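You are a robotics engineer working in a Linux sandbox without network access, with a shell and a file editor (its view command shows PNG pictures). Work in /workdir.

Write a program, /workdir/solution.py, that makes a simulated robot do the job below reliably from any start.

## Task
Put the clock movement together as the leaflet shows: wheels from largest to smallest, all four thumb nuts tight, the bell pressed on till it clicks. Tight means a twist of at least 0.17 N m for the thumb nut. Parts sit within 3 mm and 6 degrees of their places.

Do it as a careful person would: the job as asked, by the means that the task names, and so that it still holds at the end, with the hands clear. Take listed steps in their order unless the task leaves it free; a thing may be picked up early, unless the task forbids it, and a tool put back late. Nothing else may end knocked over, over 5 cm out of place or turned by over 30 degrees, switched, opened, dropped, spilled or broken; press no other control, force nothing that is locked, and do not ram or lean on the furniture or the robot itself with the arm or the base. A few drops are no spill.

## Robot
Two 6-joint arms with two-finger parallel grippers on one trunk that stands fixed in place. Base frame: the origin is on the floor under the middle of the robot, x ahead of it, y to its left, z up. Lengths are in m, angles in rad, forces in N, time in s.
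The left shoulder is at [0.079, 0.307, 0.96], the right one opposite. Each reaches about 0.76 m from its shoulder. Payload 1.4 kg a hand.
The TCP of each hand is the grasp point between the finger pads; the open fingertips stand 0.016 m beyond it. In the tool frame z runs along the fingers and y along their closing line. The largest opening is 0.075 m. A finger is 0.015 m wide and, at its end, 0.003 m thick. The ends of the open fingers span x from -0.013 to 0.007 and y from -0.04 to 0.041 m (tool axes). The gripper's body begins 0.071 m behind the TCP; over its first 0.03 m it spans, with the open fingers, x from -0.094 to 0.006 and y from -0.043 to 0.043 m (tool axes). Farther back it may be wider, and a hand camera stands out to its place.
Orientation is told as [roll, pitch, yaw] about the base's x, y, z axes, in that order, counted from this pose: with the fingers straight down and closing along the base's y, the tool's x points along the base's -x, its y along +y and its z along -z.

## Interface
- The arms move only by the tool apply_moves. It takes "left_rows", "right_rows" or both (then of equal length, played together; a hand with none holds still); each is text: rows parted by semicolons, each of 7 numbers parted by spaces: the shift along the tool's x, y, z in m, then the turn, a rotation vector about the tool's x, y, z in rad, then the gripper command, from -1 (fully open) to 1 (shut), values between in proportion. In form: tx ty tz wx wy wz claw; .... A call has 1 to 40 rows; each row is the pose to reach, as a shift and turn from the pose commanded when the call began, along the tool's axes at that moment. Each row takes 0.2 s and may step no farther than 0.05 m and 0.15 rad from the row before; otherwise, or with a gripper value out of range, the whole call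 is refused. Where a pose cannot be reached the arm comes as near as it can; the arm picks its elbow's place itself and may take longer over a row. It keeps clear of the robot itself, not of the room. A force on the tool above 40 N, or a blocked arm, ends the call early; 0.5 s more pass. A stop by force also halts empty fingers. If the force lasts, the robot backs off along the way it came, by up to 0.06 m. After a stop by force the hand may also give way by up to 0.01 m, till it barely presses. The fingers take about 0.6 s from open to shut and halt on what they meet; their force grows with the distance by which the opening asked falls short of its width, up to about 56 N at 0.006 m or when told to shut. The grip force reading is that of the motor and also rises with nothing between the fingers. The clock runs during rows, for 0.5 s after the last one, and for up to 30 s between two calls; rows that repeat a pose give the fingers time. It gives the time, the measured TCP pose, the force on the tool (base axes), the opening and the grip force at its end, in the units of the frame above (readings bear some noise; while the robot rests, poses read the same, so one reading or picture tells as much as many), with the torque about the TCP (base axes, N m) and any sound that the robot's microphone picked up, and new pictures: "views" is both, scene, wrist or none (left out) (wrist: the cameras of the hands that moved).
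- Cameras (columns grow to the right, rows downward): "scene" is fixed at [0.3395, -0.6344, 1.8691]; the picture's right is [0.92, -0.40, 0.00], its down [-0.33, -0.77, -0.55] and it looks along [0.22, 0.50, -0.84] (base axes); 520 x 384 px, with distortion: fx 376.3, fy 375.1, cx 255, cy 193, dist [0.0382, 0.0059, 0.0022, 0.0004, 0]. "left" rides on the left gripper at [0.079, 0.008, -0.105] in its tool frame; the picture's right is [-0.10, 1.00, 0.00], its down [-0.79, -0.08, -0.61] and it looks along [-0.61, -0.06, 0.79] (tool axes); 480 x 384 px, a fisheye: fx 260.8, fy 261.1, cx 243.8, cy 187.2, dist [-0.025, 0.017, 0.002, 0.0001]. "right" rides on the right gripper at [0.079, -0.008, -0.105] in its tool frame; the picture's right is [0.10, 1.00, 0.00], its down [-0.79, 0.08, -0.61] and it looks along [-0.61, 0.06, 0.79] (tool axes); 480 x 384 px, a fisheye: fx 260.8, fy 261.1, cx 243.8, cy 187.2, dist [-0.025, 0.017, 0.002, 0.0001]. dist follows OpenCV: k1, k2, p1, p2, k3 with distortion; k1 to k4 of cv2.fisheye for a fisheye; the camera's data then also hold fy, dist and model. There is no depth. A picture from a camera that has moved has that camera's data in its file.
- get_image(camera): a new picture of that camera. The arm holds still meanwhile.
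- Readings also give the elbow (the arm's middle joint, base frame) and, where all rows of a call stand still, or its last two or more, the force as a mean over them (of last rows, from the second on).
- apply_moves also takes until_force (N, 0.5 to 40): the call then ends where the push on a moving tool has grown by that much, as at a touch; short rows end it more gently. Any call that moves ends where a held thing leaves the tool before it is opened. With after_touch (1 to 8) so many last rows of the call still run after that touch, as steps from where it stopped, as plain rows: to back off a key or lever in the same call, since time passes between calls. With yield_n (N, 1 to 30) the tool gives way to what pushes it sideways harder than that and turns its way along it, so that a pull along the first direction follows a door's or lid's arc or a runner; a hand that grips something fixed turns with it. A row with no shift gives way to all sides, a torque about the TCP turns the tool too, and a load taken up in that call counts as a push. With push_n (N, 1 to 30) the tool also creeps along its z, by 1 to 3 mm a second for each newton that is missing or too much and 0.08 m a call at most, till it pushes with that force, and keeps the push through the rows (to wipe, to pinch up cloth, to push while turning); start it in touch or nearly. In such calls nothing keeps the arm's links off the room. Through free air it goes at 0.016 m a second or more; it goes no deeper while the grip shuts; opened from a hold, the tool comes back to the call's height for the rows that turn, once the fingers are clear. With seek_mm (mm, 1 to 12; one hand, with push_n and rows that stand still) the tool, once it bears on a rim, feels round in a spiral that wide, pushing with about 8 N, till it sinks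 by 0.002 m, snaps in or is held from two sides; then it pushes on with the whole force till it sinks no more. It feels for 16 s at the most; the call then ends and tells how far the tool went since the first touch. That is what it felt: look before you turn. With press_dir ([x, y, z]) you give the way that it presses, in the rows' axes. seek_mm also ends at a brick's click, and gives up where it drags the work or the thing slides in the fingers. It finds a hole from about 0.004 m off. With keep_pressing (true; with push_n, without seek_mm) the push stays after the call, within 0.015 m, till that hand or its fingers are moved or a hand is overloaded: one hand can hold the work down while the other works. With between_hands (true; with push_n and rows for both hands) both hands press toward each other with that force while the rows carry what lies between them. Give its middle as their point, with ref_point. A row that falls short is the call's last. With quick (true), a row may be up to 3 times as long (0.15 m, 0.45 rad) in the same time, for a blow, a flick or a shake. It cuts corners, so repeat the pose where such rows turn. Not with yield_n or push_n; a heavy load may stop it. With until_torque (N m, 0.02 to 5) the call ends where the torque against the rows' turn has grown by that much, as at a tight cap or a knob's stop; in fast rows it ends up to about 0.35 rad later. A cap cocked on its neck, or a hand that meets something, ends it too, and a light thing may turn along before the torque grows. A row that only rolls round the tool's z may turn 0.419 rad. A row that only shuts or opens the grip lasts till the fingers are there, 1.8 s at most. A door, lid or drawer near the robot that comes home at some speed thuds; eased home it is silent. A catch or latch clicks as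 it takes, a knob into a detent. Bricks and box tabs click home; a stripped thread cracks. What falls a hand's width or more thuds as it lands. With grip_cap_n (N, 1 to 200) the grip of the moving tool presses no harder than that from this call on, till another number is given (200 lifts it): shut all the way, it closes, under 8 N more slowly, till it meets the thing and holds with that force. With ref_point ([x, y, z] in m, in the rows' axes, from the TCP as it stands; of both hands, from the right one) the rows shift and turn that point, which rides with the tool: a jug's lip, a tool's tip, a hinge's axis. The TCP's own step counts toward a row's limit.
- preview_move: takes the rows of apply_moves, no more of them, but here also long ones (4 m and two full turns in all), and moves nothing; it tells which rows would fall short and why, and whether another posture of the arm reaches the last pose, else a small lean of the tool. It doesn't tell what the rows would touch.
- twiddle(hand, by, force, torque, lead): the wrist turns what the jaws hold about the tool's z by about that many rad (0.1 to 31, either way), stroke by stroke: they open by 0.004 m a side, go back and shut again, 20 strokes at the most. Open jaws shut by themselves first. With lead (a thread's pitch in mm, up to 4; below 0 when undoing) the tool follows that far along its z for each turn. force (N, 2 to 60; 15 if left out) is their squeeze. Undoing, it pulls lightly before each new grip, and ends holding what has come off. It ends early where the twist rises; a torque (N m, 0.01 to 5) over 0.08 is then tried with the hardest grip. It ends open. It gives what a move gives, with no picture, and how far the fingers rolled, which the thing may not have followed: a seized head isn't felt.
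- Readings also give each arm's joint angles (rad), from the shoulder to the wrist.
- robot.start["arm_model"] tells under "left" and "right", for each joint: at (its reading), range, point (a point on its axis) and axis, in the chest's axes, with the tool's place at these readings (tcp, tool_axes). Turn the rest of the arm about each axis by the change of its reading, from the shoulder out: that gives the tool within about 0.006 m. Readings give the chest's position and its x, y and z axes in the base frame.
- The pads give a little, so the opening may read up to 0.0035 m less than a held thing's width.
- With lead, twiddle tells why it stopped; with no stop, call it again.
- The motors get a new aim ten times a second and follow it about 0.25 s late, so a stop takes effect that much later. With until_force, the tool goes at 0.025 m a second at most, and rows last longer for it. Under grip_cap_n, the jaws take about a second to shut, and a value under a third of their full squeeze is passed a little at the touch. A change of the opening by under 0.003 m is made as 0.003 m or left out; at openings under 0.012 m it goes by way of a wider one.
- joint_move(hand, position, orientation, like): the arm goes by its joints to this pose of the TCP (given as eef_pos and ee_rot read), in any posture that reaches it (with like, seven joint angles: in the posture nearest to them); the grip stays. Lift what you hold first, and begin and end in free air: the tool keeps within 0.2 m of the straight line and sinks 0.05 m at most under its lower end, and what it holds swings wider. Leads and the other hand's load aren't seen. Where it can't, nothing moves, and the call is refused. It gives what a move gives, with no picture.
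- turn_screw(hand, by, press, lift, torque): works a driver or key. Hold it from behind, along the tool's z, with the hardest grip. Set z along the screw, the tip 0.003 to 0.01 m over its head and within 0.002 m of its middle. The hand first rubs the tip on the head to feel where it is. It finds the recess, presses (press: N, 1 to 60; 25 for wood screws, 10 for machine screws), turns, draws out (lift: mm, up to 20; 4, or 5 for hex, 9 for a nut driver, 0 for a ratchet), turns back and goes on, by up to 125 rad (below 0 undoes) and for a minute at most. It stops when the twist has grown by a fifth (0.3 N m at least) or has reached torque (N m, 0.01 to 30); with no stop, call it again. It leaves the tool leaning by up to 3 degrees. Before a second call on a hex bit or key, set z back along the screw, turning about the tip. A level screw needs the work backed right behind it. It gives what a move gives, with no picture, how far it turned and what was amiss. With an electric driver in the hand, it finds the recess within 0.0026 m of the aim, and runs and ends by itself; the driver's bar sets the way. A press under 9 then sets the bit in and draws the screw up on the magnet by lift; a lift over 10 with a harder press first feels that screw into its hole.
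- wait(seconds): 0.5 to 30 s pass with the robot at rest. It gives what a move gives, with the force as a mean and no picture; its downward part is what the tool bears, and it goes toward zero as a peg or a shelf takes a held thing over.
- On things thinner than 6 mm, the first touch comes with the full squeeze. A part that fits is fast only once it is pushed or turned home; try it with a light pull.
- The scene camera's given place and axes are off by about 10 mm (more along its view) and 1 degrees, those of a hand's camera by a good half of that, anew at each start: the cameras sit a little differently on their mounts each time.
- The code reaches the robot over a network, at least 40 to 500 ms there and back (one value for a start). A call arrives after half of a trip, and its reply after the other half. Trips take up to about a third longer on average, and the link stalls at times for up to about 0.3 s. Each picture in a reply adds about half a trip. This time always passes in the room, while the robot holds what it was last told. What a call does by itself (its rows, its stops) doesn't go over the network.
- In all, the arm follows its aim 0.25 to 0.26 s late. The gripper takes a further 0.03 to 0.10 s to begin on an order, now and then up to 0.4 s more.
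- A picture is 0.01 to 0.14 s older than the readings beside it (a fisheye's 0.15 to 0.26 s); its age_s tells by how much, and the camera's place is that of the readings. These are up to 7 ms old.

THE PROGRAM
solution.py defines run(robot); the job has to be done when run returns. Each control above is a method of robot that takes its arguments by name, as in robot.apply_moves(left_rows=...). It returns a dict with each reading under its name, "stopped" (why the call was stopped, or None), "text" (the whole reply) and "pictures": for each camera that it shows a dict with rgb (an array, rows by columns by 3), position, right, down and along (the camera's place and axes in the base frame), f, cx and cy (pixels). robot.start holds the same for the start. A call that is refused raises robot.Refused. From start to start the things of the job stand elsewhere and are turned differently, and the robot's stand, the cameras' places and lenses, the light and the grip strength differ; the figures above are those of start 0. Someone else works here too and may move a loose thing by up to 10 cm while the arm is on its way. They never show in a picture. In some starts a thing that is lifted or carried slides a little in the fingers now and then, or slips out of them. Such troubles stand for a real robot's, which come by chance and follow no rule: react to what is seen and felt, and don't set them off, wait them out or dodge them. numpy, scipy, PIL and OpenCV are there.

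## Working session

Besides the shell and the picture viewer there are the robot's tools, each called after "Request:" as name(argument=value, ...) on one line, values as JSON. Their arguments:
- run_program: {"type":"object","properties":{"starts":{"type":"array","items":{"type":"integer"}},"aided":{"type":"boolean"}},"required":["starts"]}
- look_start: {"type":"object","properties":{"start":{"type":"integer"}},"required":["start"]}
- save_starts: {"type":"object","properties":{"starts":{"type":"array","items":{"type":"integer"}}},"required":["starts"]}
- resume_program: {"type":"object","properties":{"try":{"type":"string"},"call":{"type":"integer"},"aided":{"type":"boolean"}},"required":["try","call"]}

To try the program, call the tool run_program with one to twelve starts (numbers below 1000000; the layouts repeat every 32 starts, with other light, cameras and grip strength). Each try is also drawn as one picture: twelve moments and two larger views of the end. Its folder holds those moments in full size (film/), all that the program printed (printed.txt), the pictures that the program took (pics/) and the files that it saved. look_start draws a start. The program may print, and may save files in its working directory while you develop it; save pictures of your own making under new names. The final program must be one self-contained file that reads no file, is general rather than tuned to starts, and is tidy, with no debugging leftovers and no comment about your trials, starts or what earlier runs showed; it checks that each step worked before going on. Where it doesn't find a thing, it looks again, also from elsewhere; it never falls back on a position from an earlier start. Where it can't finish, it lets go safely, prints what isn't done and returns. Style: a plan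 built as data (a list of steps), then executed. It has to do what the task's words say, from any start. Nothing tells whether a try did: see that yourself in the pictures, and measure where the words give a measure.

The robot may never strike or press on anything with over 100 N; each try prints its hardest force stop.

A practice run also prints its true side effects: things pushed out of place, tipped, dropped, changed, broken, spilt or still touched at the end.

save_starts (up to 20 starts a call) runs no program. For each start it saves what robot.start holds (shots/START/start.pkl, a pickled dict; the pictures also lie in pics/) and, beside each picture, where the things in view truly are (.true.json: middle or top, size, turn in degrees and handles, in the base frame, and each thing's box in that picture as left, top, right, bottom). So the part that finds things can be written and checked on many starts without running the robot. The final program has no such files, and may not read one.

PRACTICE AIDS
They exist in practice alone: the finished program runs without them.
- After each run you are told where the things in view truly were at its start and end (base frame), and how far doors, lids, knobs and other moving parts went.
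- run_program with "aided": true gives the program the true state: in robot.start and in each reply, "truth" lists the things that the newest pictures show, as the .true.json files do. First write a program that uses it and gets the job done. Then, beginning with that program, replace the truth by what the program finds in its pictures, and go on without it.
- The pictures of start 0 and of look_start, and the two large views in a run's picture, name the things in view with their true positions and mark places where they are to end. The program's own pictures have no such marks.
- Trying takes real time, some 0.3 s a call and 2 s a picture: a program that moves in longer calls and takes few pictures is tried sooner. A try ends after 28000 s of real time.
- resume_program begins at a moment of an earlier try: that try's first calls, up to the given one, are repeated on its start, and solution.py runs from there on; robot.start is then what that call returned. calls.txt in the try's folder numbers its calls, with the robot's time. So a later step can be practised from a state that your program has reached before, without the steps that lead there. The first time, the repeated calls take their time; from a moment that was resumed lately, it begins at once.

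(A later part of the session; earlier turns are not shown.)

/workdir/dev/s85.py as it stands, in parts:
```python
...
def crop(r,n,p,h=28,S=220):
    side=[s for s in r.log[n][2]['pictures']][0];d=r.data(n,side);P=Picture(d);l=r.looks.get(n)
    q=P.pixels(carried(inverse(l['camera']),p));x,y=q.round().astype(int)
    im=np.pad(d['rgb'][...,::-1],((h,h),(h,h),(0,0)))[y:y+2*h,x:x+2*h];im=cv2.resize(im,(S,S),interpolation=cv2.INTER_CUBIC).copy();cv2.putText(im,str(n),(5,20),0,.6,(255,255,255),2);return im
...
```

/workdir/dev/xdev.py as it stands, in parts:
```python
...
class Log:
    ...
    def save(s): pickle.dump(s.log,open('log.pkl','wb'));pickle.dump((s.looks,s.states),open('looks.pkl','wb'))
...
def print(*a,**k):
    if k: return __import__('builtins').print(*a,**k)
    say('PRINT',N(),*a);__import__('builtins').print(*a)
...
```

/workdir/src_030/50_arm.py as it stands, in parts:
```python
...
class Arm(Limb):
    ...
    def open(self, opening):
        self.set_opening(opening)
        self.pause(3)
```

```bash
cd /workdir; sed -n 1,348p src/20_shapes.py
```

```text
# ---------------------------------------------------------------- shapes of the things (mm, from the middle of the foot)

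# How the inside of an edge differs from its outside, as weights on the logarithms of red, green and blue.
DARK, SOOT, GREY, BLUE, BRASS, MIRROR, GREEN, COPPER, PALE, STEEL, ANY = range(11)
TONES = np.array([[-.5, -.4, -.1], [-.9, 0, .25], [-.8, 0, .9], [0, -1, 1], [.2, .7, -.8], [.35, 1.15, -2],
                  [-1, .7, .1], [1.4, -1.2, -.3], [-.2, .4, .3], [-.5, 0, .9]], np.float32)


@dataclass
class Edge:
    points: np.ndarray
    along: np.ndarray
    inward: np.ndarray
    tone: int
    weight: float = 1.0
    bulge: float = 0.0
    facing: int = 0
    drop: float = 0.0
    slack: float = 0.3


@dataclass
class Solid:
    """An upright cylinder (depth None) or box."""
    radius: float
    low: float
    high: float
    at: tuple = (0, 0)
    depth: float = None

    def beside(self, points):
        x, y = points[..., 0] / MM - self.at[0], points[..., 1] / MM - self.at[1]
        if self.depth is None:
            return (np.hypot(x, y) - self.radius) * MM
        return np.maximum(abs(x) - self.radius, abs(y) - self.depth) * MM

    def distance(self, points):
        """How far the points lie beside it or above it; what is under it can't be reached from above."""
        return np.maximum(self.beside(points), points[..., 2] - self.high * MM)

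    def hides(self, eye, points):
        start, way = points / MM - [*self.at, 0], (eye - points) / MM + 1e-9
        ends = [((self.low - start[:, 2]) / way[:, 2], (self.high - start[:, 2]) / way[:, 2])]
        if self.depth is None:
            a, b = (way[:, :2] ** 2).sum(1), (way[:, :2] * start[:, :2]).sum(1)
            root = np.sqrt(np.maximum(0, b * b - a * ((start[:, :2] ** 2).sum(1) - self.radius ** 2)))
            ends.append(((-b - root) / a, (-b + root) / a))
        else:
            ends += [((-half - start[:, k]) / way[:, k], (half - start[:, k]) / way[:, k])
                     for k, half in enumerate((self.radius, self.depth))]
        enter, leave = np.min(ends, 1).max(0).clip(0), np.max(ends, 1).min(0).clip(None, 1)
        return (leave - enter) * np.linalg.norm(way, axis=1) > 1.0


class Drawers:
    """All that lies behind the plane x = 0, and in front of it: the top board's rim, upright ridges that cover the
    columns of knobs, and the fan beside the chest."""
    PITCH, KNOB_RADIUS, KNOB_LENGTH, RIM, RIM_LEVEL = 178, 16, 27, 17, 230
    FAN_X, FAN_Y, FAN_Z = -165, -490, 130

    def distance(self, points):
        x, y, z = np.moveaxis(points / MM, -1, 0)
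        knobs = np.maximum(abs(wrapped(y, self.PITCH)) - self.KNOB_RADIUS, -x - self.KNOB_LENGTH)
        fan = np.max([self.FAN_X - x, y - self.FAN_Y, self.FAN_Z - z], 0)
        return np.min([-x - self.RIM * (z > self.RIM_LEVEL), knobs, fan], 0) * MM

    def intrusion(self, points):
        """How far the points have to be drawn back to pass along the front."""
        return (points[:, 0] - np.where(points[:, 1] < (self.FAN_Y + 15) * MM, self.FAN_X, -self.KNOB_LENGTH) * MM).max()

    @staticmethod
    def hides(_, points):
        return np.zeros(len(points), bool)


def ring(radius, z, tone, at=(0, 0), weight=1.0, hollow=False, facing=0):
    """A level circle; with facing 1 only the half toward the eye counts, with -1 only the other."""
    count = int(np.clip(radius * 2.4, 8, 40))
    angles = np.arange(count) * 2 * math.pi / count
    out = np.c_[np.cos(angles), np.sin(angles), np.zeros(count)]
    return [Edge(out * radius + [*at, z], np.cross(UP, out) * 2 * math.pi * radius / count, out if hollow else -out, tone, weight,
                 facing=facing)]


def line(a, b, inward, tone, weight=1.0, bulge=0.0, pitch=6):
    a, b = np.array(a, float), np.array(b, float)
    count = max(1, round(np.linalg.norm(b - a) / pitch))
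    points = a + (b - a) * ((np.arange(count) + 0.5) / count)[:, None]
    return [Edge(points, np.tile((b - a) / count, (count, 1)), np.tile(inward, (count, 1)), tone, weight, bulge)]


def joined(edges):
    return [np.vstack([getattr(edge, name) for edge in edges]) for name in ('points', 'along', 'inward')]


def oblong(half_x, half_y, z, tone, at=(0, 0), hollow=False, drop=0.0, slack=0.3):
    """A level rectangle; where its side face shows, the outline lies lower by the drop."""
    corners = np.array([[1, 1, 0], [-1, 1, 0], [-1, -1, 0], [1, -1, 0]]) * [half_x, half_y, 0] + [*at, z]
    sides = []
    for a, b in zip(corners, np.roll(corners, -1, 0)):
        way = unit(b - a)
        sides += line(a + 2 * way, b - 2 * way, np.cross(UP, way) * (-1 if hollow else 1), tone)
    return [Edge(*joined(sides), tone, drop=drop, slack=slack)]


def rod(radius, low, high, tone, at=(0, 0), weight=1.0):
    """The two outlines of an upright cylinder; where they lie depends on the view."""
    sides = [line((*at, low), (*at, high), np.array([side, 0, 0]), tone, pitch=4.5)[0] for side in (1, -1)]
    return [Edge(*joined(sides), tone, weight, radius)]


def ball(radius, z, tone, at=(0, 0), weight=1.0):
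    """The outline of a ball: a circle that faces the eye."""
    edge = ring(radius, z, tone)[0]
    return [Edge(np.tile([*at, z], (len(edge.points), 1)), edge.along, edge.inward, tone, weight, -radius)]


def band(radius, low, high, ends):
    """The bright top of a lying steel drum, whose sides and faces mirror the bench. Some of its ends count."""
    count = round(radius * 0.7)
    angles = np.linspace(-0.85, 0.85, count)
    out = np.c_[-np.cos(angles), np.sin(angles), np.zeros(count)]
    edges = [Edge(out * radius + UP * z, np.cross(UP, out) * 1.7 * radius / count, np.tile(UP * way, (count, 1)),
                  STEEL, slack=0.5) for z, way in ((low, 1), (high, -1))[:ends]]
    for side in (1, -1):
        corner = radius * np.array([-0.6, 0.8 * side, 0])
        edges += line(corner + UP * low, corner + UP * high, np.array([-0.8, -0.6 * side, 0]), STEEL, pitch=2.3)
        edges[-1].slack = 1.2
    return edges


class Shape:
    """A fit counts if the share of the edges is in view, within the range, and if it reaches the score it needs."""

    def __init__(self, edges, solids, round_=True, needs=0.47, share=0.25, range_=None):
        self.edges, self.solids, self.round, self.needs, self.share = edges, solids, round_, needs, share
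        self.small, self.range = round_, range_ or (0.36 if round_ else 0.45)
        self.points, self.along = (np.vstack([getattr(edge, name) for edge in edges]) * MM for name in ('points', 'along'))
        self.inward = np.vstack([edge.inward for edge in edges]).astype(float)
        self.group = np.concatenate([[k] * len(edge.points) for k, edge in enumerate(edges)])
        self.tone, self.weight, self.bulge, self.facing, self.drop = (
            np.array([getattr(edge, name) for edge in edges])[self.group]
            for name in ('tone', 'weight', 'bulge', 'facing', 'drop'))

    def seen_from(self, eye):
        """Points on the edges, the ways along and inward from them, and which of them are hidden by the thing itself."""
        along, inward = self.along.copy(), self.inward.copy()
        view = unit(eye - self.points)
        side = unit(np.cross(UP, view))
        over = np.cross(view, side)
        curved, balls = self.bulge != 0, self.bulge < 0
        inward[curved] = (side * inward[:, :1] + over * inward[:, 1:2])[curved]
        along[balls] = (side * along[:, :1] + over * along[:, 1:2])[balls]
        away = (inward * view).sum(1)
        points = self.points - (inward * abs(self.bulge)[:, None] + UP * (self.drop * (away < 0))[:, None]) * MM
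        return points, along, inward, self.hides(eye, points) | (self.facing * away > 0)

    def hides(self, eye, points):
        return np.any([solid.hides(eye, points) for solid in self.solids] + [np.zeros(len(points), bool)], 0)

    def distance(self, points):
        return np.min([solid.distance(points) for solid in self.solids], 0)

    def score(self, normals, agrees, weight):
        return (agrees @ weight) / (weight.sum() + 2)


@dataclass
class Turned:
    """A round part as it shows from any side: drums (radius, low, high), by the first of which it is taken when it lies,
    the tilts (degrees) at which it can come to rest, its bore, and its edges when it lies on its side or on its head,
    where these are not just the drums'."""
    drums: list
    rests: tuple
    tone: int = STEEL
    bore: float = 2.0
    on_side: list = None
    on_head: list = None

    def shape(self, tilt):
        edges = [edge for radius, low, high in self.drums
                 for edge in rod(radius, low, high, ANY) + ring(radius - 0.3, low, ANY) + ring(radius - 0.3, high, ANY)]
        ends = min(drum[1] for drum in self.drums), max(drum[2] for drum in self.drums)
        edges += [edge for z in ends if self.bore for edge in ring(self.bore, z, DARK, weight=2)]
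        own = self.on_side if math.sin(tilt) > 0.1 else self.on_head if tilt > 3 else None
        return Shape(own or edges, [Solid(radius - 0.9, low + 0.2, high - 0.2) for radius, low, high in self.drums])


class Fallen(Shape):
    """A round part tilted toward x. Its frame lies on the ground, under the spot at which it is taken."""

    def __init__(self, turned, tilt):
        self.standing, self.tilt = turned.shape(tilt), tilt
        super().__init__(self.standing.edges, [], False, 0.4, 0.16, 0.4)
        middle, self.width = np.mean(turned.drums[0][1:]), 2 * turned.drums[0][0] * MM
        self.spot = max((middle - z) * math.cos(tilt) + radius * abs(math.sin(tilt))
                        for radius, *ends in turned.drums for z in ends) * MM
        self.lie = pose(UP * self.spot, spin((0, tilt, 0))) @ pose(-UP * middle * MM)
        self.small, self.points = True, carried(self.lie, self.points)
        self.solids = [Solid(np.hypot(*self.points[:, :2].T).max() / MM, 0, self.points[:, 2].max() / MM)]

    def seen_from(self, eye):
        points, along, inward, hidden = self.standing.seen_from(carried(inverse(self.lie), eye))
        return carried(self.lie, points), along @ self.lie[:3, :3].T, inward @ self.lie[:3, :3].T, hidden

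    def hides(self, eye, points):
        return self.standing.hides(carried(inverse(self.lie), eye), carried(inverse(self.lie), points))

    def score(self, normals, agrees, weight):
        """Counts the edges of the direction that agrees least, since any straight line fits a disc seen from its rim."""
        found, wanted = ((normals.T * part) @ normals for part in (agrees * weight, weight))
        return np.linalg.eigvals(np.linalg.solve(wanted + np.eye(2), found)).real.min()


PLATE_TOP, PIN_TOP, STUD_TOP = 31, 65, 87
WHEEL_HEIGHT, HUB_RADIUS, PILLAR_HEIGHT, NUT_HEIGHT, NUT_RADIUS = 40, 7.1, 42, 14, 12.6
FRONT_SHEET, POST_TOP, POST_RADIUS, POST_PIN_TOP, BELL_HEIGHT = 3, 23, 6.5, 33, 28
FRONT_SEAT, FRONT_TOP, THREAD_START, BELL_SEAT = 73, 76, 82, 85
BAIZE, REST_HEIGHT = 8, 10
STUDS = [(60, 39.4), (-60, 39.4), (-60, -39.4), (60, -39.4)]
PINS = [(-35.9, -2), (-4.35, 10.6), (18.25, -9.7), (39.05, 6.5)]
WHEEL_PEGS = [(-28.1, 30.4), (-105.2, 30.4), (44.8, 30.4), (107.9, 30.4)]
PILLAR_PEGS = [(-85.1, -37.6), (-29.1, -37.6), (26.9, -37.6), (82.9, -37.6)]


def wheel(radius, z, tone, edges=(), solids=()):
    top = ring(HUB_RADIUS, WHEEL_HEIGHT, GREY) + ring(1.6, WHEEL_HEIGHT, DARK, weight=3)
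    return Shape(top + ring(radius, z, tone) + list(edges),
                 [Solid(HUB_RADIUS - 1.2, 0, WHEEL_HEIGHT - 0.2), Solid(radius - 1, z - 3, z - 0.3), *solids])


def label(y, z):
    """A drawer's label, on the plane x = 0."""
    edge, stand = oblong(10, 15, 0, PALE)[0], np.array([[0, 0, 1], [0, 1, 0], [1, 0, 0]])
    return Edge(edge.points @ stand + [0, y, z], edge.along @ stand, edge.inward @ stand, PALE)


def sheet(z):
    """The outlines of the front plate and of its two windows. The glint on their bevels shifts them in a picture."""
    windows = [edge for x in (-32.3, 32.3) for edge in oblong(24.7, 28.2, z - 0.5, MIRROR, (x, 0), True, 2.2, 0.8)]
    return oblong(72.5, 51.4, z - 0.5, MIRROR, drop=2.2, slack=0.8) + windows


def stacked(shape, x, y, z):
    return [Solid(part.radius, part.low + z, part.high + z, (part.at[0] + x, part.at[1] + y), part.depth)
            for part in shape.solids]


FOOT = ring(6.4, 1.6, DARK, facing=1)
BACK_PLATE = Shape(
    oblong(72.3, 51.5, PLATE_TOP, BRASS)
    + [edge for at in STUDS for edge in rod(3.2, 75, 84, GREY, at, 1.5) + ring(3.05, 74.2, GREY, at, 0.7, facing=1)
       + ring(2.6, 87.3, GREY, at, 0.7, facing=-1) + rod(2.5, PLATE_TOP + 2, 72, ANY, at, 0.2)]
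    + [edge for at in PINS for edge in ball(2.05, 65.1, GREY, at, 1.2) + rod(1.5, PLATE_TOP + 2, 58, DARK, at, 0.3)],
    [Solid(82, 0, 24, depth=60), Solid(71.8, 0, PLATE_TOP - 0.3, depth=51)]
    + [Solid(2.2, 0, STUD_TOP, at) for at in STUDS] + [Solid(1.2, 0, PIN_TOP - 2, at) for at in PINS], False)
FRONT_PLATE = Shape(
    sheet(FRONT_SHEET) + [edge for at in STUDS for edge in ring(2.9, FRONT_SHEET, DARK, at)]
    + rod(POST_RADIUS, FRONT_SHEET + 2, POST_TOP - 1, ANY, weight=0.4) + ball(2.5, 31.9, GREY),
    [Solid(71.5, 0, FRONT_SHEET - 0.3, (0, y), 11) for y in (-39.7, 39.7)]
    + [Solid(6.5, 0, FRONT_SHEET - 0.3, (x, 0), 28) for x in (-65, 0, 65)]
    + [Solid(POST_RADIUS - 0.5, 0, POST_TOP), Solid(1.8, 0, POST_PIN_TOP - 3)], False)
TRAY = Shape(oblong(123.1, 54.7, BAIZE, GREEN), [Solid(130, 0, BAIZE - 0.3, depth=62)], False, 0.6)
REST = Shape([edge for x in (-35, 35) for edge in oblong(5, 56, REST_HEIGHT, PALE, (x, 0), drop=REST_HEIGHT)],
             [Solid(4.5, 0, REST_HEIGHT - 0.3, (x, 0), 56) for x in (-35, 35)] + [Solid(30, 0, 5, depth=6)], False)
CHEST = Shape([label(y, z) for y in np.arange(-2, 3) * Drawers.PITCH for z in (95, 209)], [Drawers()], False,
              share=0.12, range_=1.0)
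WHEELS = [wheel(25.4, 4.6, BRASS, ring(21.7, 17.2, BRASS), [Solid(21.2, 0, 16.9)]),
          wheel(23, 20.1, BRASS, ring(15.6, 20.1, BRASS, hollow=True)),
          wheel(18.3, 23.1, BRASS, ring(12, 23.1, BRASS, hollow=True) + FOOT),
          wheel(13.2, 27.4, ANY, ring(13.2, 27.4, GREY, weight=0.3) + ring(8.7, 27.4, ANY, hollow=True, weight=0.5) + FOOT)]
PILLAR = Shape(ring(7.8, 42.3, BLUE, facing=-1) + ring(3.25, 41, DARK) + ring(7.6, 0.5, DARK, facing=1)
               + rod(5.7, 10, 14, DARK) + rod(6.6, 19, 23, DARK) + rod(5.7, 28, 32, DARK),
               [Solid(5.3, 0, 40.5), Solid(7.2, 0, 3), Solid(7.2, 38, 40.5)])
NUT = Shape(ring(11.85, NUT_HEIGHT, GREY, facing=-1) + ring(11.85, 12.3, GREY, weight=0.7, facing=1)
            + ring(2.6, NUT_HEIGHT, DARK, weight=2.5), [Solid(NUT_RADIUS - 0.5, 0, NUT_HEIGHT - 0.2)], needs=0.42, range_=0.42)
NUT_FACE = np.vstack([ring(radius, NUT_HEIGHT, ANY)[0].points for radius in np.linspace(4.3, 7.8, 12)]) * MM
BELL = Shape(ring(21.8, 0.7, COPPER) + ring(7.5, 25.4, ANY, weight=0.5),
             [Solid(21, 1, 4), Solid(17, 0, 10), Solid(6, 0, BELL_HEIGHT - 3.5)], range_=0.42)
MOVEMENT = Shape(
    oblong(72.3, 51.5, PLATE_TOP, BRASS) + sheet(FRONT_TOP) + ball(2.5, FRONT_SEAT + 31.9, GREY)
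    + [edge for at in PINS for edge in ring(HUB_RADIUS, PLATE_TOP + WHEEL_HEIGHT - 0.3, GREY, at)]
    + [edge for at in STUDS for edge in rod(3.2, 78, 85, GREY, at, 1.5) + ring(2.6, 87.3, GREY, at, 0.7, facing=-1)
       + rod(5.7, 41, 45, BLUE, at) + rod(6.6, 50, 54, BLUE, at) + ring(7.6, 31.5, BLUE, at, facing=1)],
    BACK_PLATE.solids + stacked(FRONT_PLATE, 0, 0, FRONT_SEAT) + [Solid(5.2, PLATE_TOP, FRONT_SEAT, at) for at in STUDS]
    + [solid for shape, at in zip(WHEELS, PINS) for solid in stacked(shape, *at, PLATE_TOP)], False, 0.42)
TURNED = {WHEELS[0]: Turned([(25.2, 1.6, 4.6), (21.7, 4.6, 17.2), (HUB_RADIUS, 17.2, WHEEL_HEIGHT)], (120,), BRASS),
          WHEELS[1]: Turned([(22.6, 17.1, 20.1), (6.4, 0, 17.1), (HUB_RADIUS, 20.1, WHEEL_HEIGHT)], (46, 128)),
          WHEELS[2]: Turned([(18, 20.1, 23.1), (6.4, 0, 20.1), (HUB_RADIUS, 23.1, WHEEL_HEIGHT)], (61, 123)),
          WHEELS[3]: Turned([(13.2, 24.4, 27.4), (6.4, 0, 24.4), (HUB_RADIUS, 27.4, WHEEL_HEIGHT)], (74, 116)),
          PILLAR: Turned([(6.1, 6, 36), (7.8, 0, 3), (7.8, 39, PILLAR_HEIGHT)], (90, 76), BLUE, 3.2,
                         ring(3.2, 0, DARK, weight=2) + ring(3.2, PILLAR_HEIGHT, DARK, weight=2)
                         + ring(7.5, 0.3, ANY) + ring(7.5, 41.7, ANY) + rod(7.7, 0, 3, BLUE) + rod(5.8, 5, 17, BLUE)
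                         + rod(6.6, 18, 24, BLUE) + rod(5.8, 25, 37, BLUE) + rod(7.7, 39, PILLAR_HEIGHT, BLUE)),
          NUT: Turned([(12.3, 4.5, NUT_HEIGHT), (6.5, 0, 4.5)], (90, 180), STEEL, 2.6,
                      band(12.3, 4.7, 13.8, 2) + band(6.5, 0.2, 4, 1),
                      ring(12.1, 4.5, GREY, facing=-1) + ring(12.1, 6.2, GREY, weight=0.7, facing=1)
                      + ring(3, 0.8, DARK, weight=2.5)),
          BELL: Turned([(21.6, 0.3, 6), (7, 15, 27)], (125, 180), COPPER, 0)}


def bar(half_x, half_y, high, at, low=0):
    corners = np.array([[1, 1], [-1, 1], [-1, -1], [1, -1]]) * [half_x + 3, half_y + 3] + at
    rim = np.vstack([np.linspace(a, b, 8) for a, b in zip(corners, np.roll(corners, 1, 0))])
    return np.array([(*point, z) for point in rim for z in (low, high)]) * MM


# Bars and pins, whose edges are easily taken for those of a fallen part.
BARS = {REST: [bar(5, 56, REST_HEIGHT, (x, 0)) for x in (-35, 35)] + [bar(30, 6, REST_HEIGHT, (0, 0))],
        BACK_PLATE: [bar(0, 0, high, at, PLATE_TOP) for high, group in ((STUD_TOP, STUDS), (PIN_TOP, PINS)) for at in group],
        FRONT_PLATE: [bar(0, 0, FRONT_SHEET, at) for at in STUDS] + [bar(3, 3, POST_PIN_TOP, (0, 0))],
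        MOVEMENT: [bar(half, half, high, at, PLATE_TOP) for half, high in ((3, FRONT_SEAT - 8), (0, STUD_TOP)) for at in STUDS]
        + [bar(3, 3, FRONT_SEAT, at, FRONT_SEAT - 3) for at in PINS] + [bar(0, 0, FRONT_SEAT + POST_PIN_TOP, (0, 0), FRONT_TOP)],
        TRAY: [bar(130, 3, BAIZE, (0, y)) for y in (-58.5, 58.5)] + [bar(3, 62, BAIZE, (x, 0)) for x in (-127, 127)]}

# A finger's outline in the tool frame, y counted from its pad: the back edge, the end, then the outer edge.
FINGER = np.array([[-62.5, 3, -50], [-9.1, -0.2, 12.4], [5.3, 0.15, 16], [5.4, 2.85, 16], [6.2, 7.5, -12.1], [6.3, 23.4, -50]])
FINGER_PARTS = [np.vstack([FINGER[1:5], [[-30, 1, -12], [6.2, 0, -12]]]),
                np.vstack([FINGER[[0, 4, 5]], [[-30, 1, -12], [6.2, 0, -12], [6.3, 2, -62], [6.3, 24, -62]]])]


@lru_cache
def hand_points(opening):
    """Points on the fingers, on the gripper's body and round the camera, in the tool frame."""
    finger = []
    for z in (16, 12, 8, 4, 0, -5, -10, -16, -23, -31, -40, -50, -60):
        rear, thick = np.interp(z, (-60, 12.4, 16), (-71, -9.1, 3)), np.interp(z, (-60, -50, -12, 16), (24, 23.4, 7.5, 2.9))
        for part in np.linspace(0, 1, 3 + int((6 - rear) / 5)):
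            finger += [(6 + (rear - 6) * part, y, z) for y in (0, thick + (3 - thick) * part)]
    finger = np.array(finger) + [0, opening / MM / 2, 0]
    body = [(x, y, z) for z, count in ((-71, 11), (-115, 5))
            for x in np.linspace(-94, 6, count) for y in np.linspace(-43, 43, count)]
    camera = [(x, y, z) for y in np.linspace(-30, 30, 8)
              for x, z in [(x, -89) for x in np.linspace(57, 101, 6)] + [(101, z) for z in (-101, -114, -127)]]
    return np.vstack([finger, finger * [1, -1, 1], body, camera]) * MM


def fingers(opening):
    edges = []
    for side in (1, -1):
        corners = (FINGER + [0, opening / MM / 2, 0]) * [1, side, 1]
        parts = [(0.25, 0.95, (1, side, -1)), (0.1, 0.9, (0, side, -1)), (0.1, 0.9, (-1, 0, -1)),
                 (0.05, 0.95, (0, -side, 0)), (0.05, 0.75, (0, -side, 0))]
        for a, b, (first, last, inward) in zip(corners, corners[1:], parts):
            edges += line(a + (b - a) * first, a + (b - a) * last, unit(np.array(inward, float)), SOOT, pitch=4)
    return Shape(edges, [], False)
```

```bash
cd /workdir; cat > dev/sheet.py <<'EOF'
import sys, os, re
from PIL import Image, ImageDraw
run, n0, n1, out = sys.argv[1], int(sys.argv[2]), int(sys.argv[3]), sys.argv[4]
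step = int(sys.argv[5]) if len(sys.argv) > 5 else 1
cols = int(sys.argv[6]) if len(sys.argv) > 6 else 6
d = f'/workdir/runs/{run}/pics'
fs = sorted((int(f.split('_')[0]), f) for f in os.listdir(d) if f.endswith('.png'))
fs = [(n, f) for n, f in fs if n0 <= n <= n1][::step]
W = 1560 // cols; H = W * 300 // 480
sheet = Image.new('RGB', (W * cols, H * ((len(fs) + cols - 1) // cols)))
for k, (n, f) in enumerate(fs):
    im = Image.open(f'{d}/{f}').convert('RGB').crop((0, 0, 480, 300)).resize((W, H), Image.LANCZOS)
    ImageDraw.Draw(im).text((3, 3), f[:-4], fill=(255, 255, 0))
    sheet.paste(im, (k % cols * W, k // cols * H))
sheet.save(out)
print(len(fs))
EOF
python dev/sheet.py 031_start3205 280 470 tmp/a.png 2
```

```text
41
```

View /workdir/tmp/a.png

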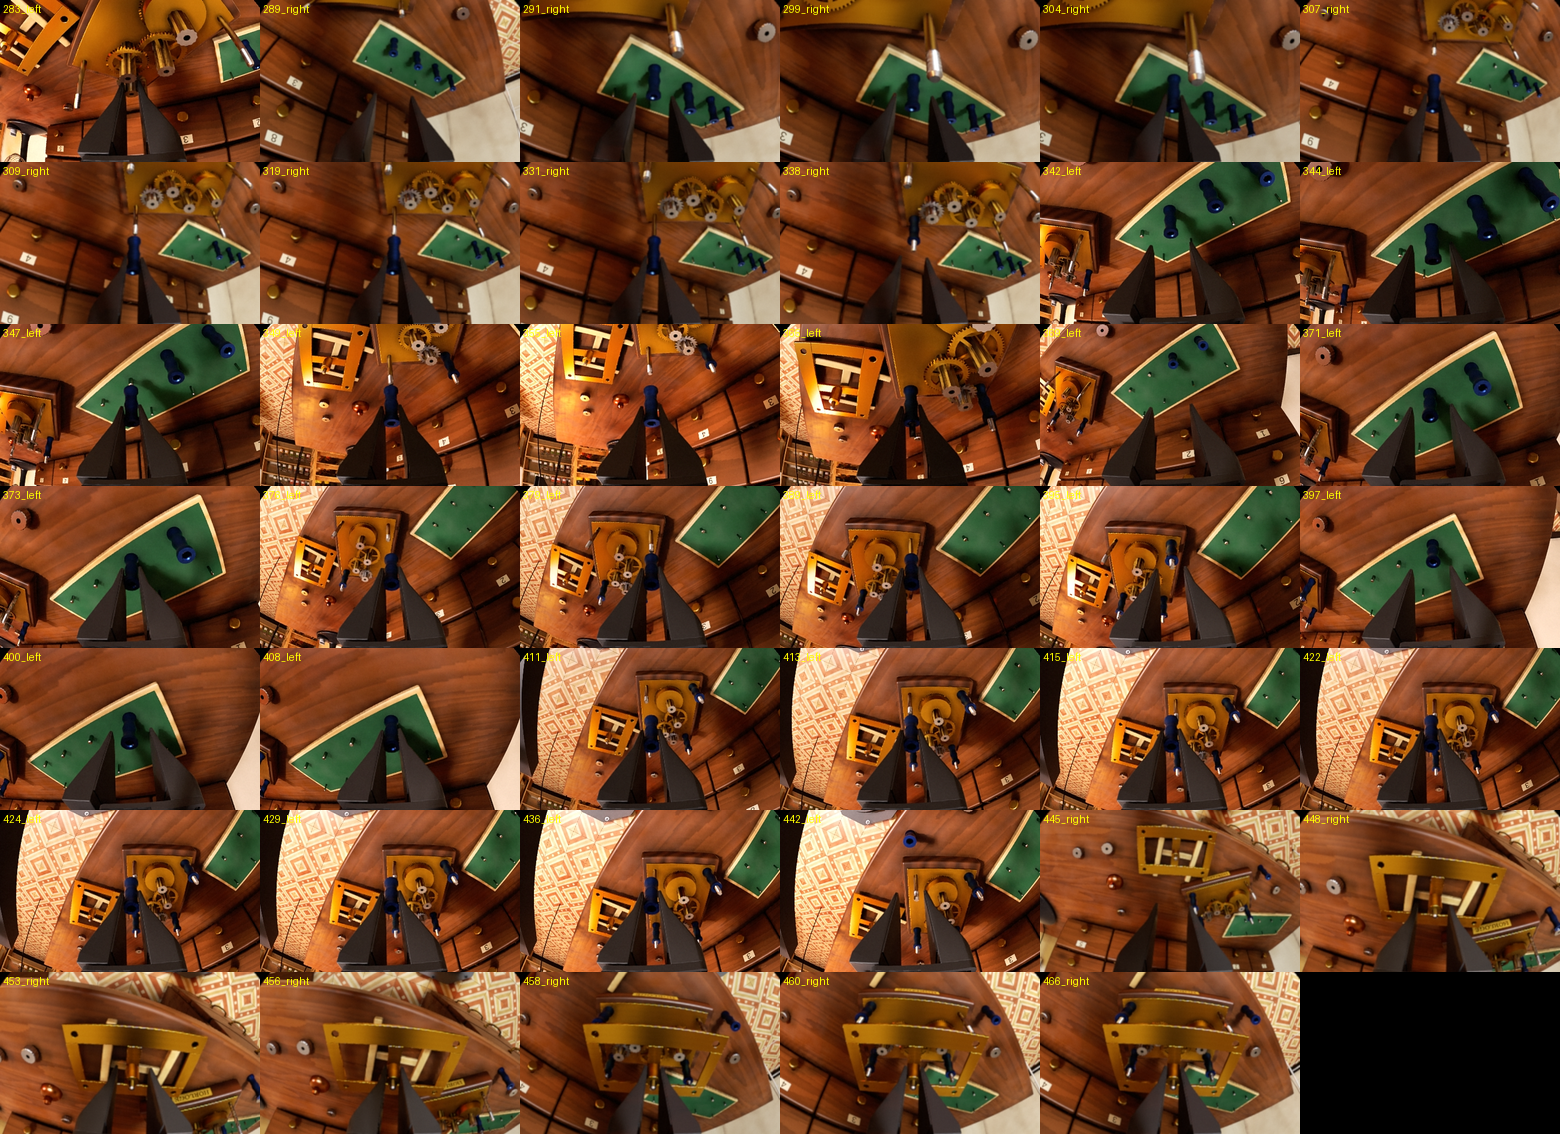

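```bash
cd /workdir; python dev/sheet.py 031_start3205 409 445 tmp/a.png 1 4; sed -n 395,425p runs/031_start3205/calls.txt | tr '\n' ';'
```

```text
18
395 969.2 s apply_moves;396 973.3 s apply_moves;397 977.6 s apply_moves;398 981.2 s apply_moves;399 984.3 s apply_moves;400 986.8 s apply_moves;401 988.9 s apply_moves;402 991.0 s apply_moves;403 991.8 s apply_moves;404 994.1 s apply_moves;405 996.3 s apply_moves;406 997.2 s apply_moves;407 1000.8 s apply_moves;408 1004.8 s apply_moves;409 1008.6 s apply_moves;410 1010.9 s apply_moves;411 1012.9 s apply_moves;412 1015.0 s apply_moves;413 1017.1 s apply_moves;414 1019.1 s apply_moves;415 1021.2 s apply_moves;416 1021.4 s get_image;417 1024.8 s apply_moves;418 1026.0 s apply_moves;419 1027.3 s apply_moves;420 1028.5 s apply_moves;421 1029.8 s apply_moves;422 1031.1 s apply_moves;423 1032.3 s apply_moves;424 1032.5 s get_image;425 1034.4 s apply_moves;
```

View /workdir/tmp/a.png

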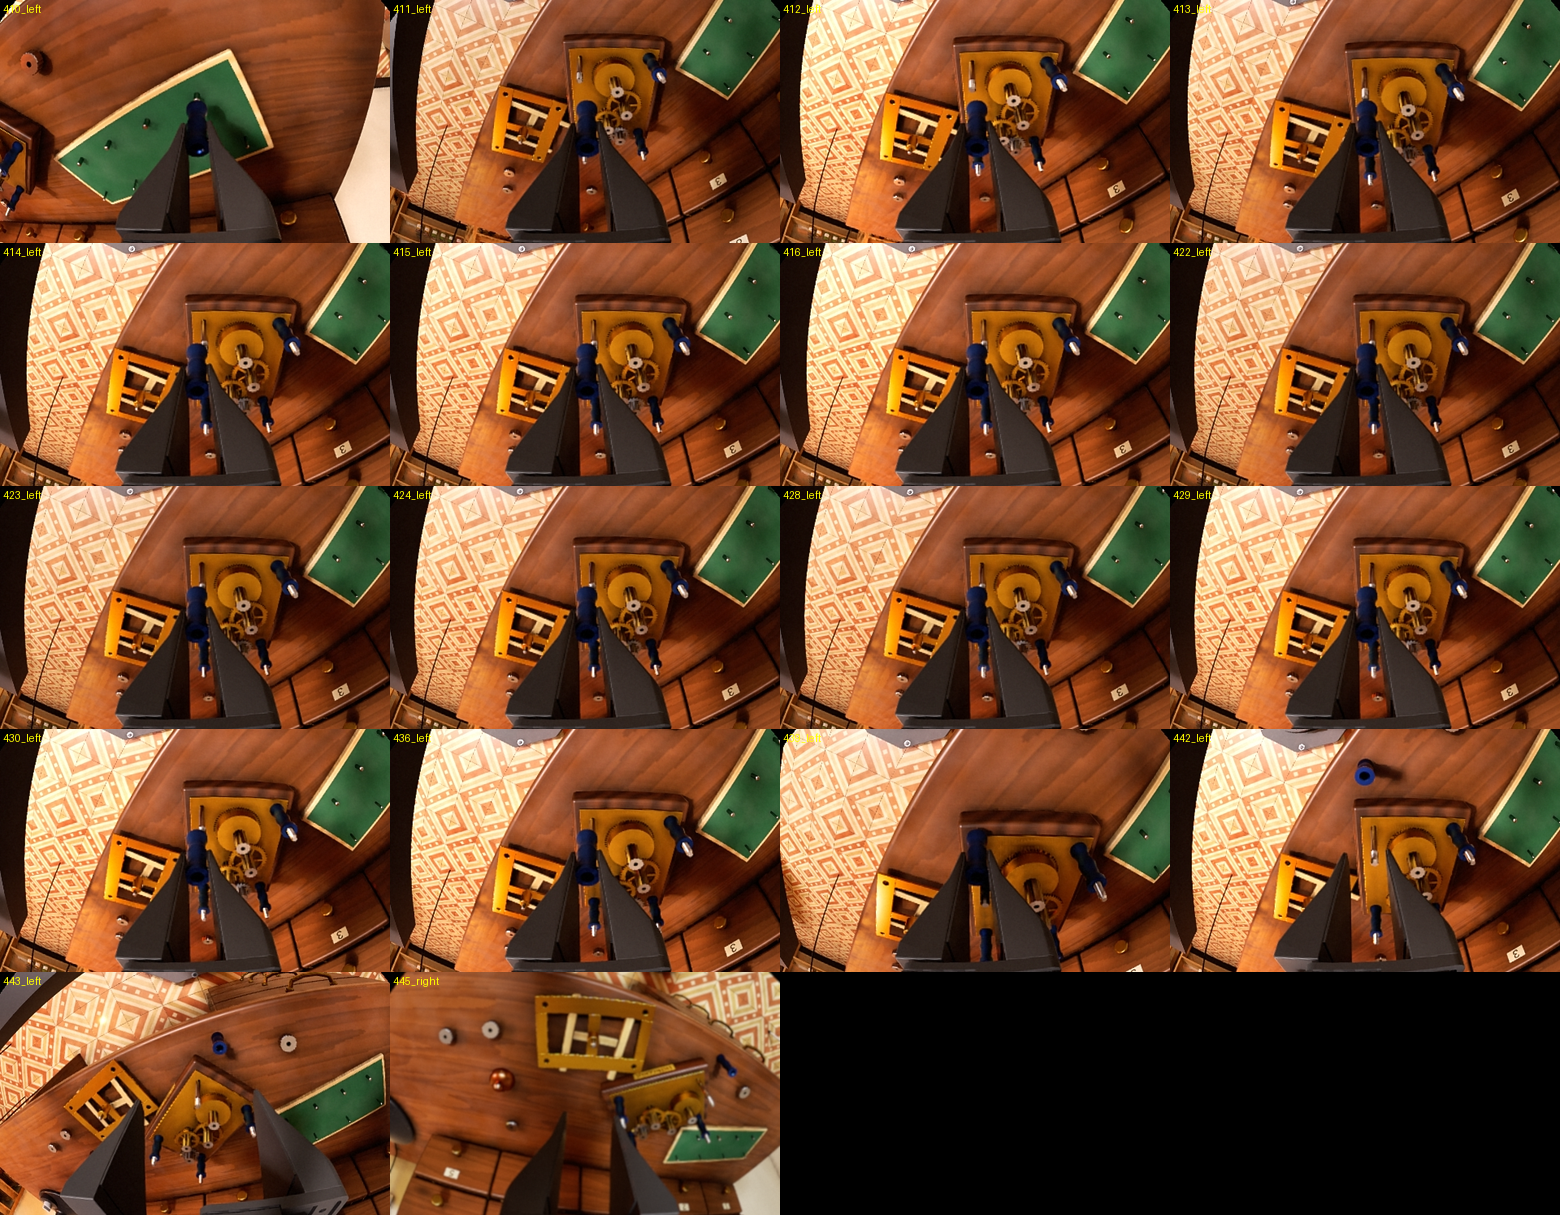

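```bash
cd /workdir; python dev/sheet.py 031_start3209 200 1000 tmp/a.png 7 6
```

```text
31
```

View /workdir/tmp/a.png

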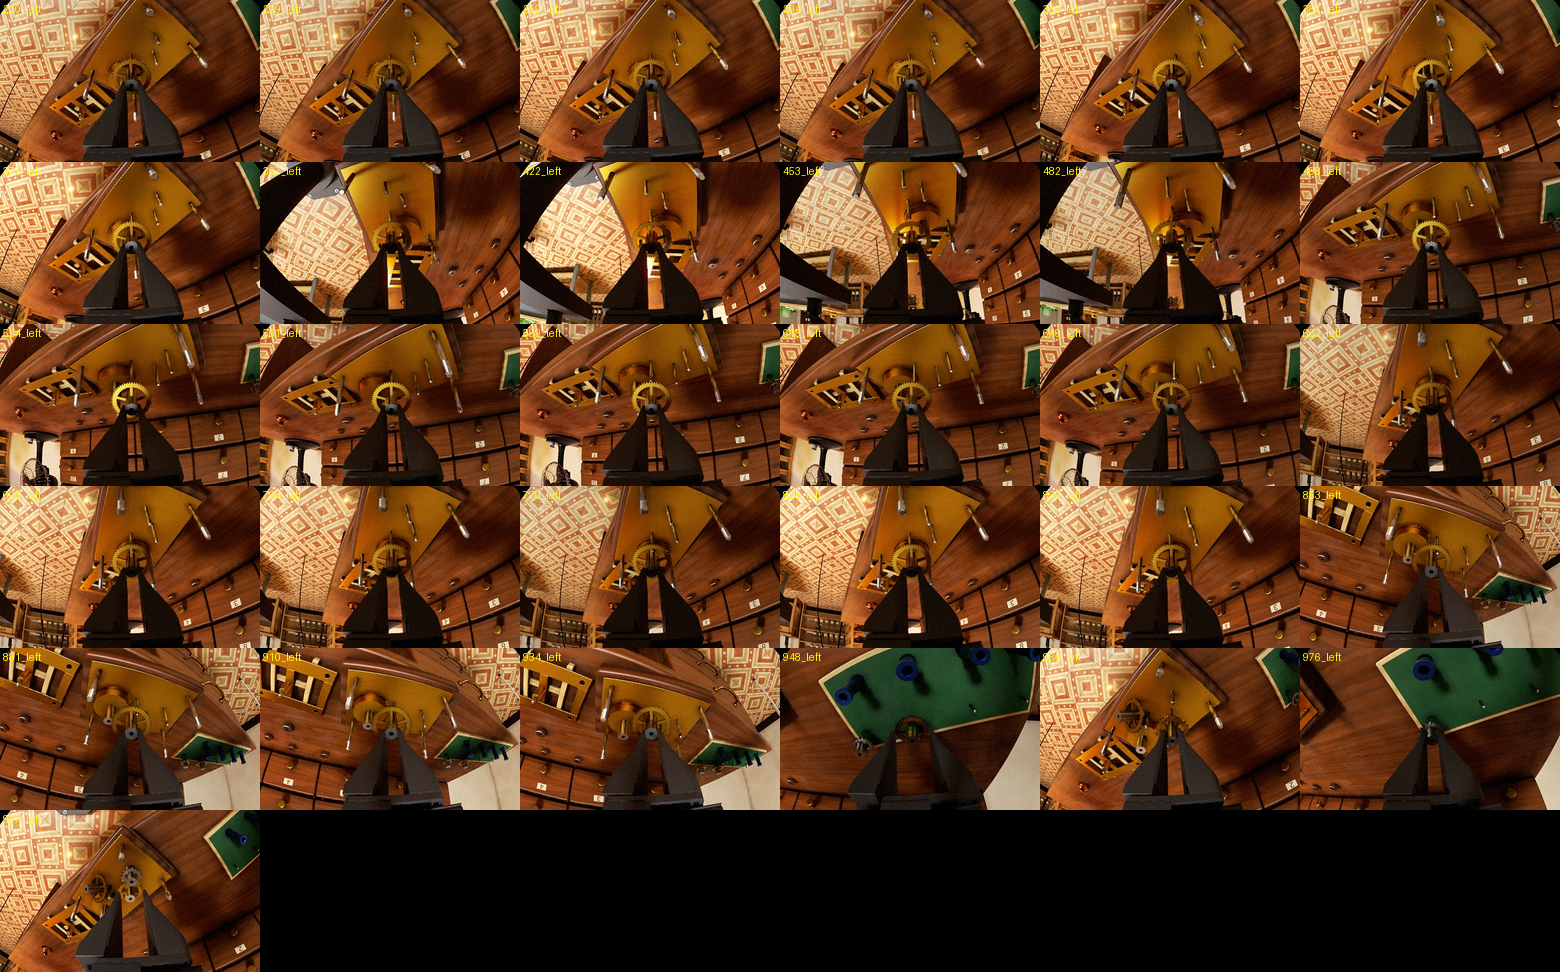

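```bash
cd /workdir; python dev/sheet.py 031_start3209 150 215 tmp/a.png 1 5;  python dev/sheet.py 031_start3209 915 968 tmp/b.png 1 5
```

```text
21
20
```

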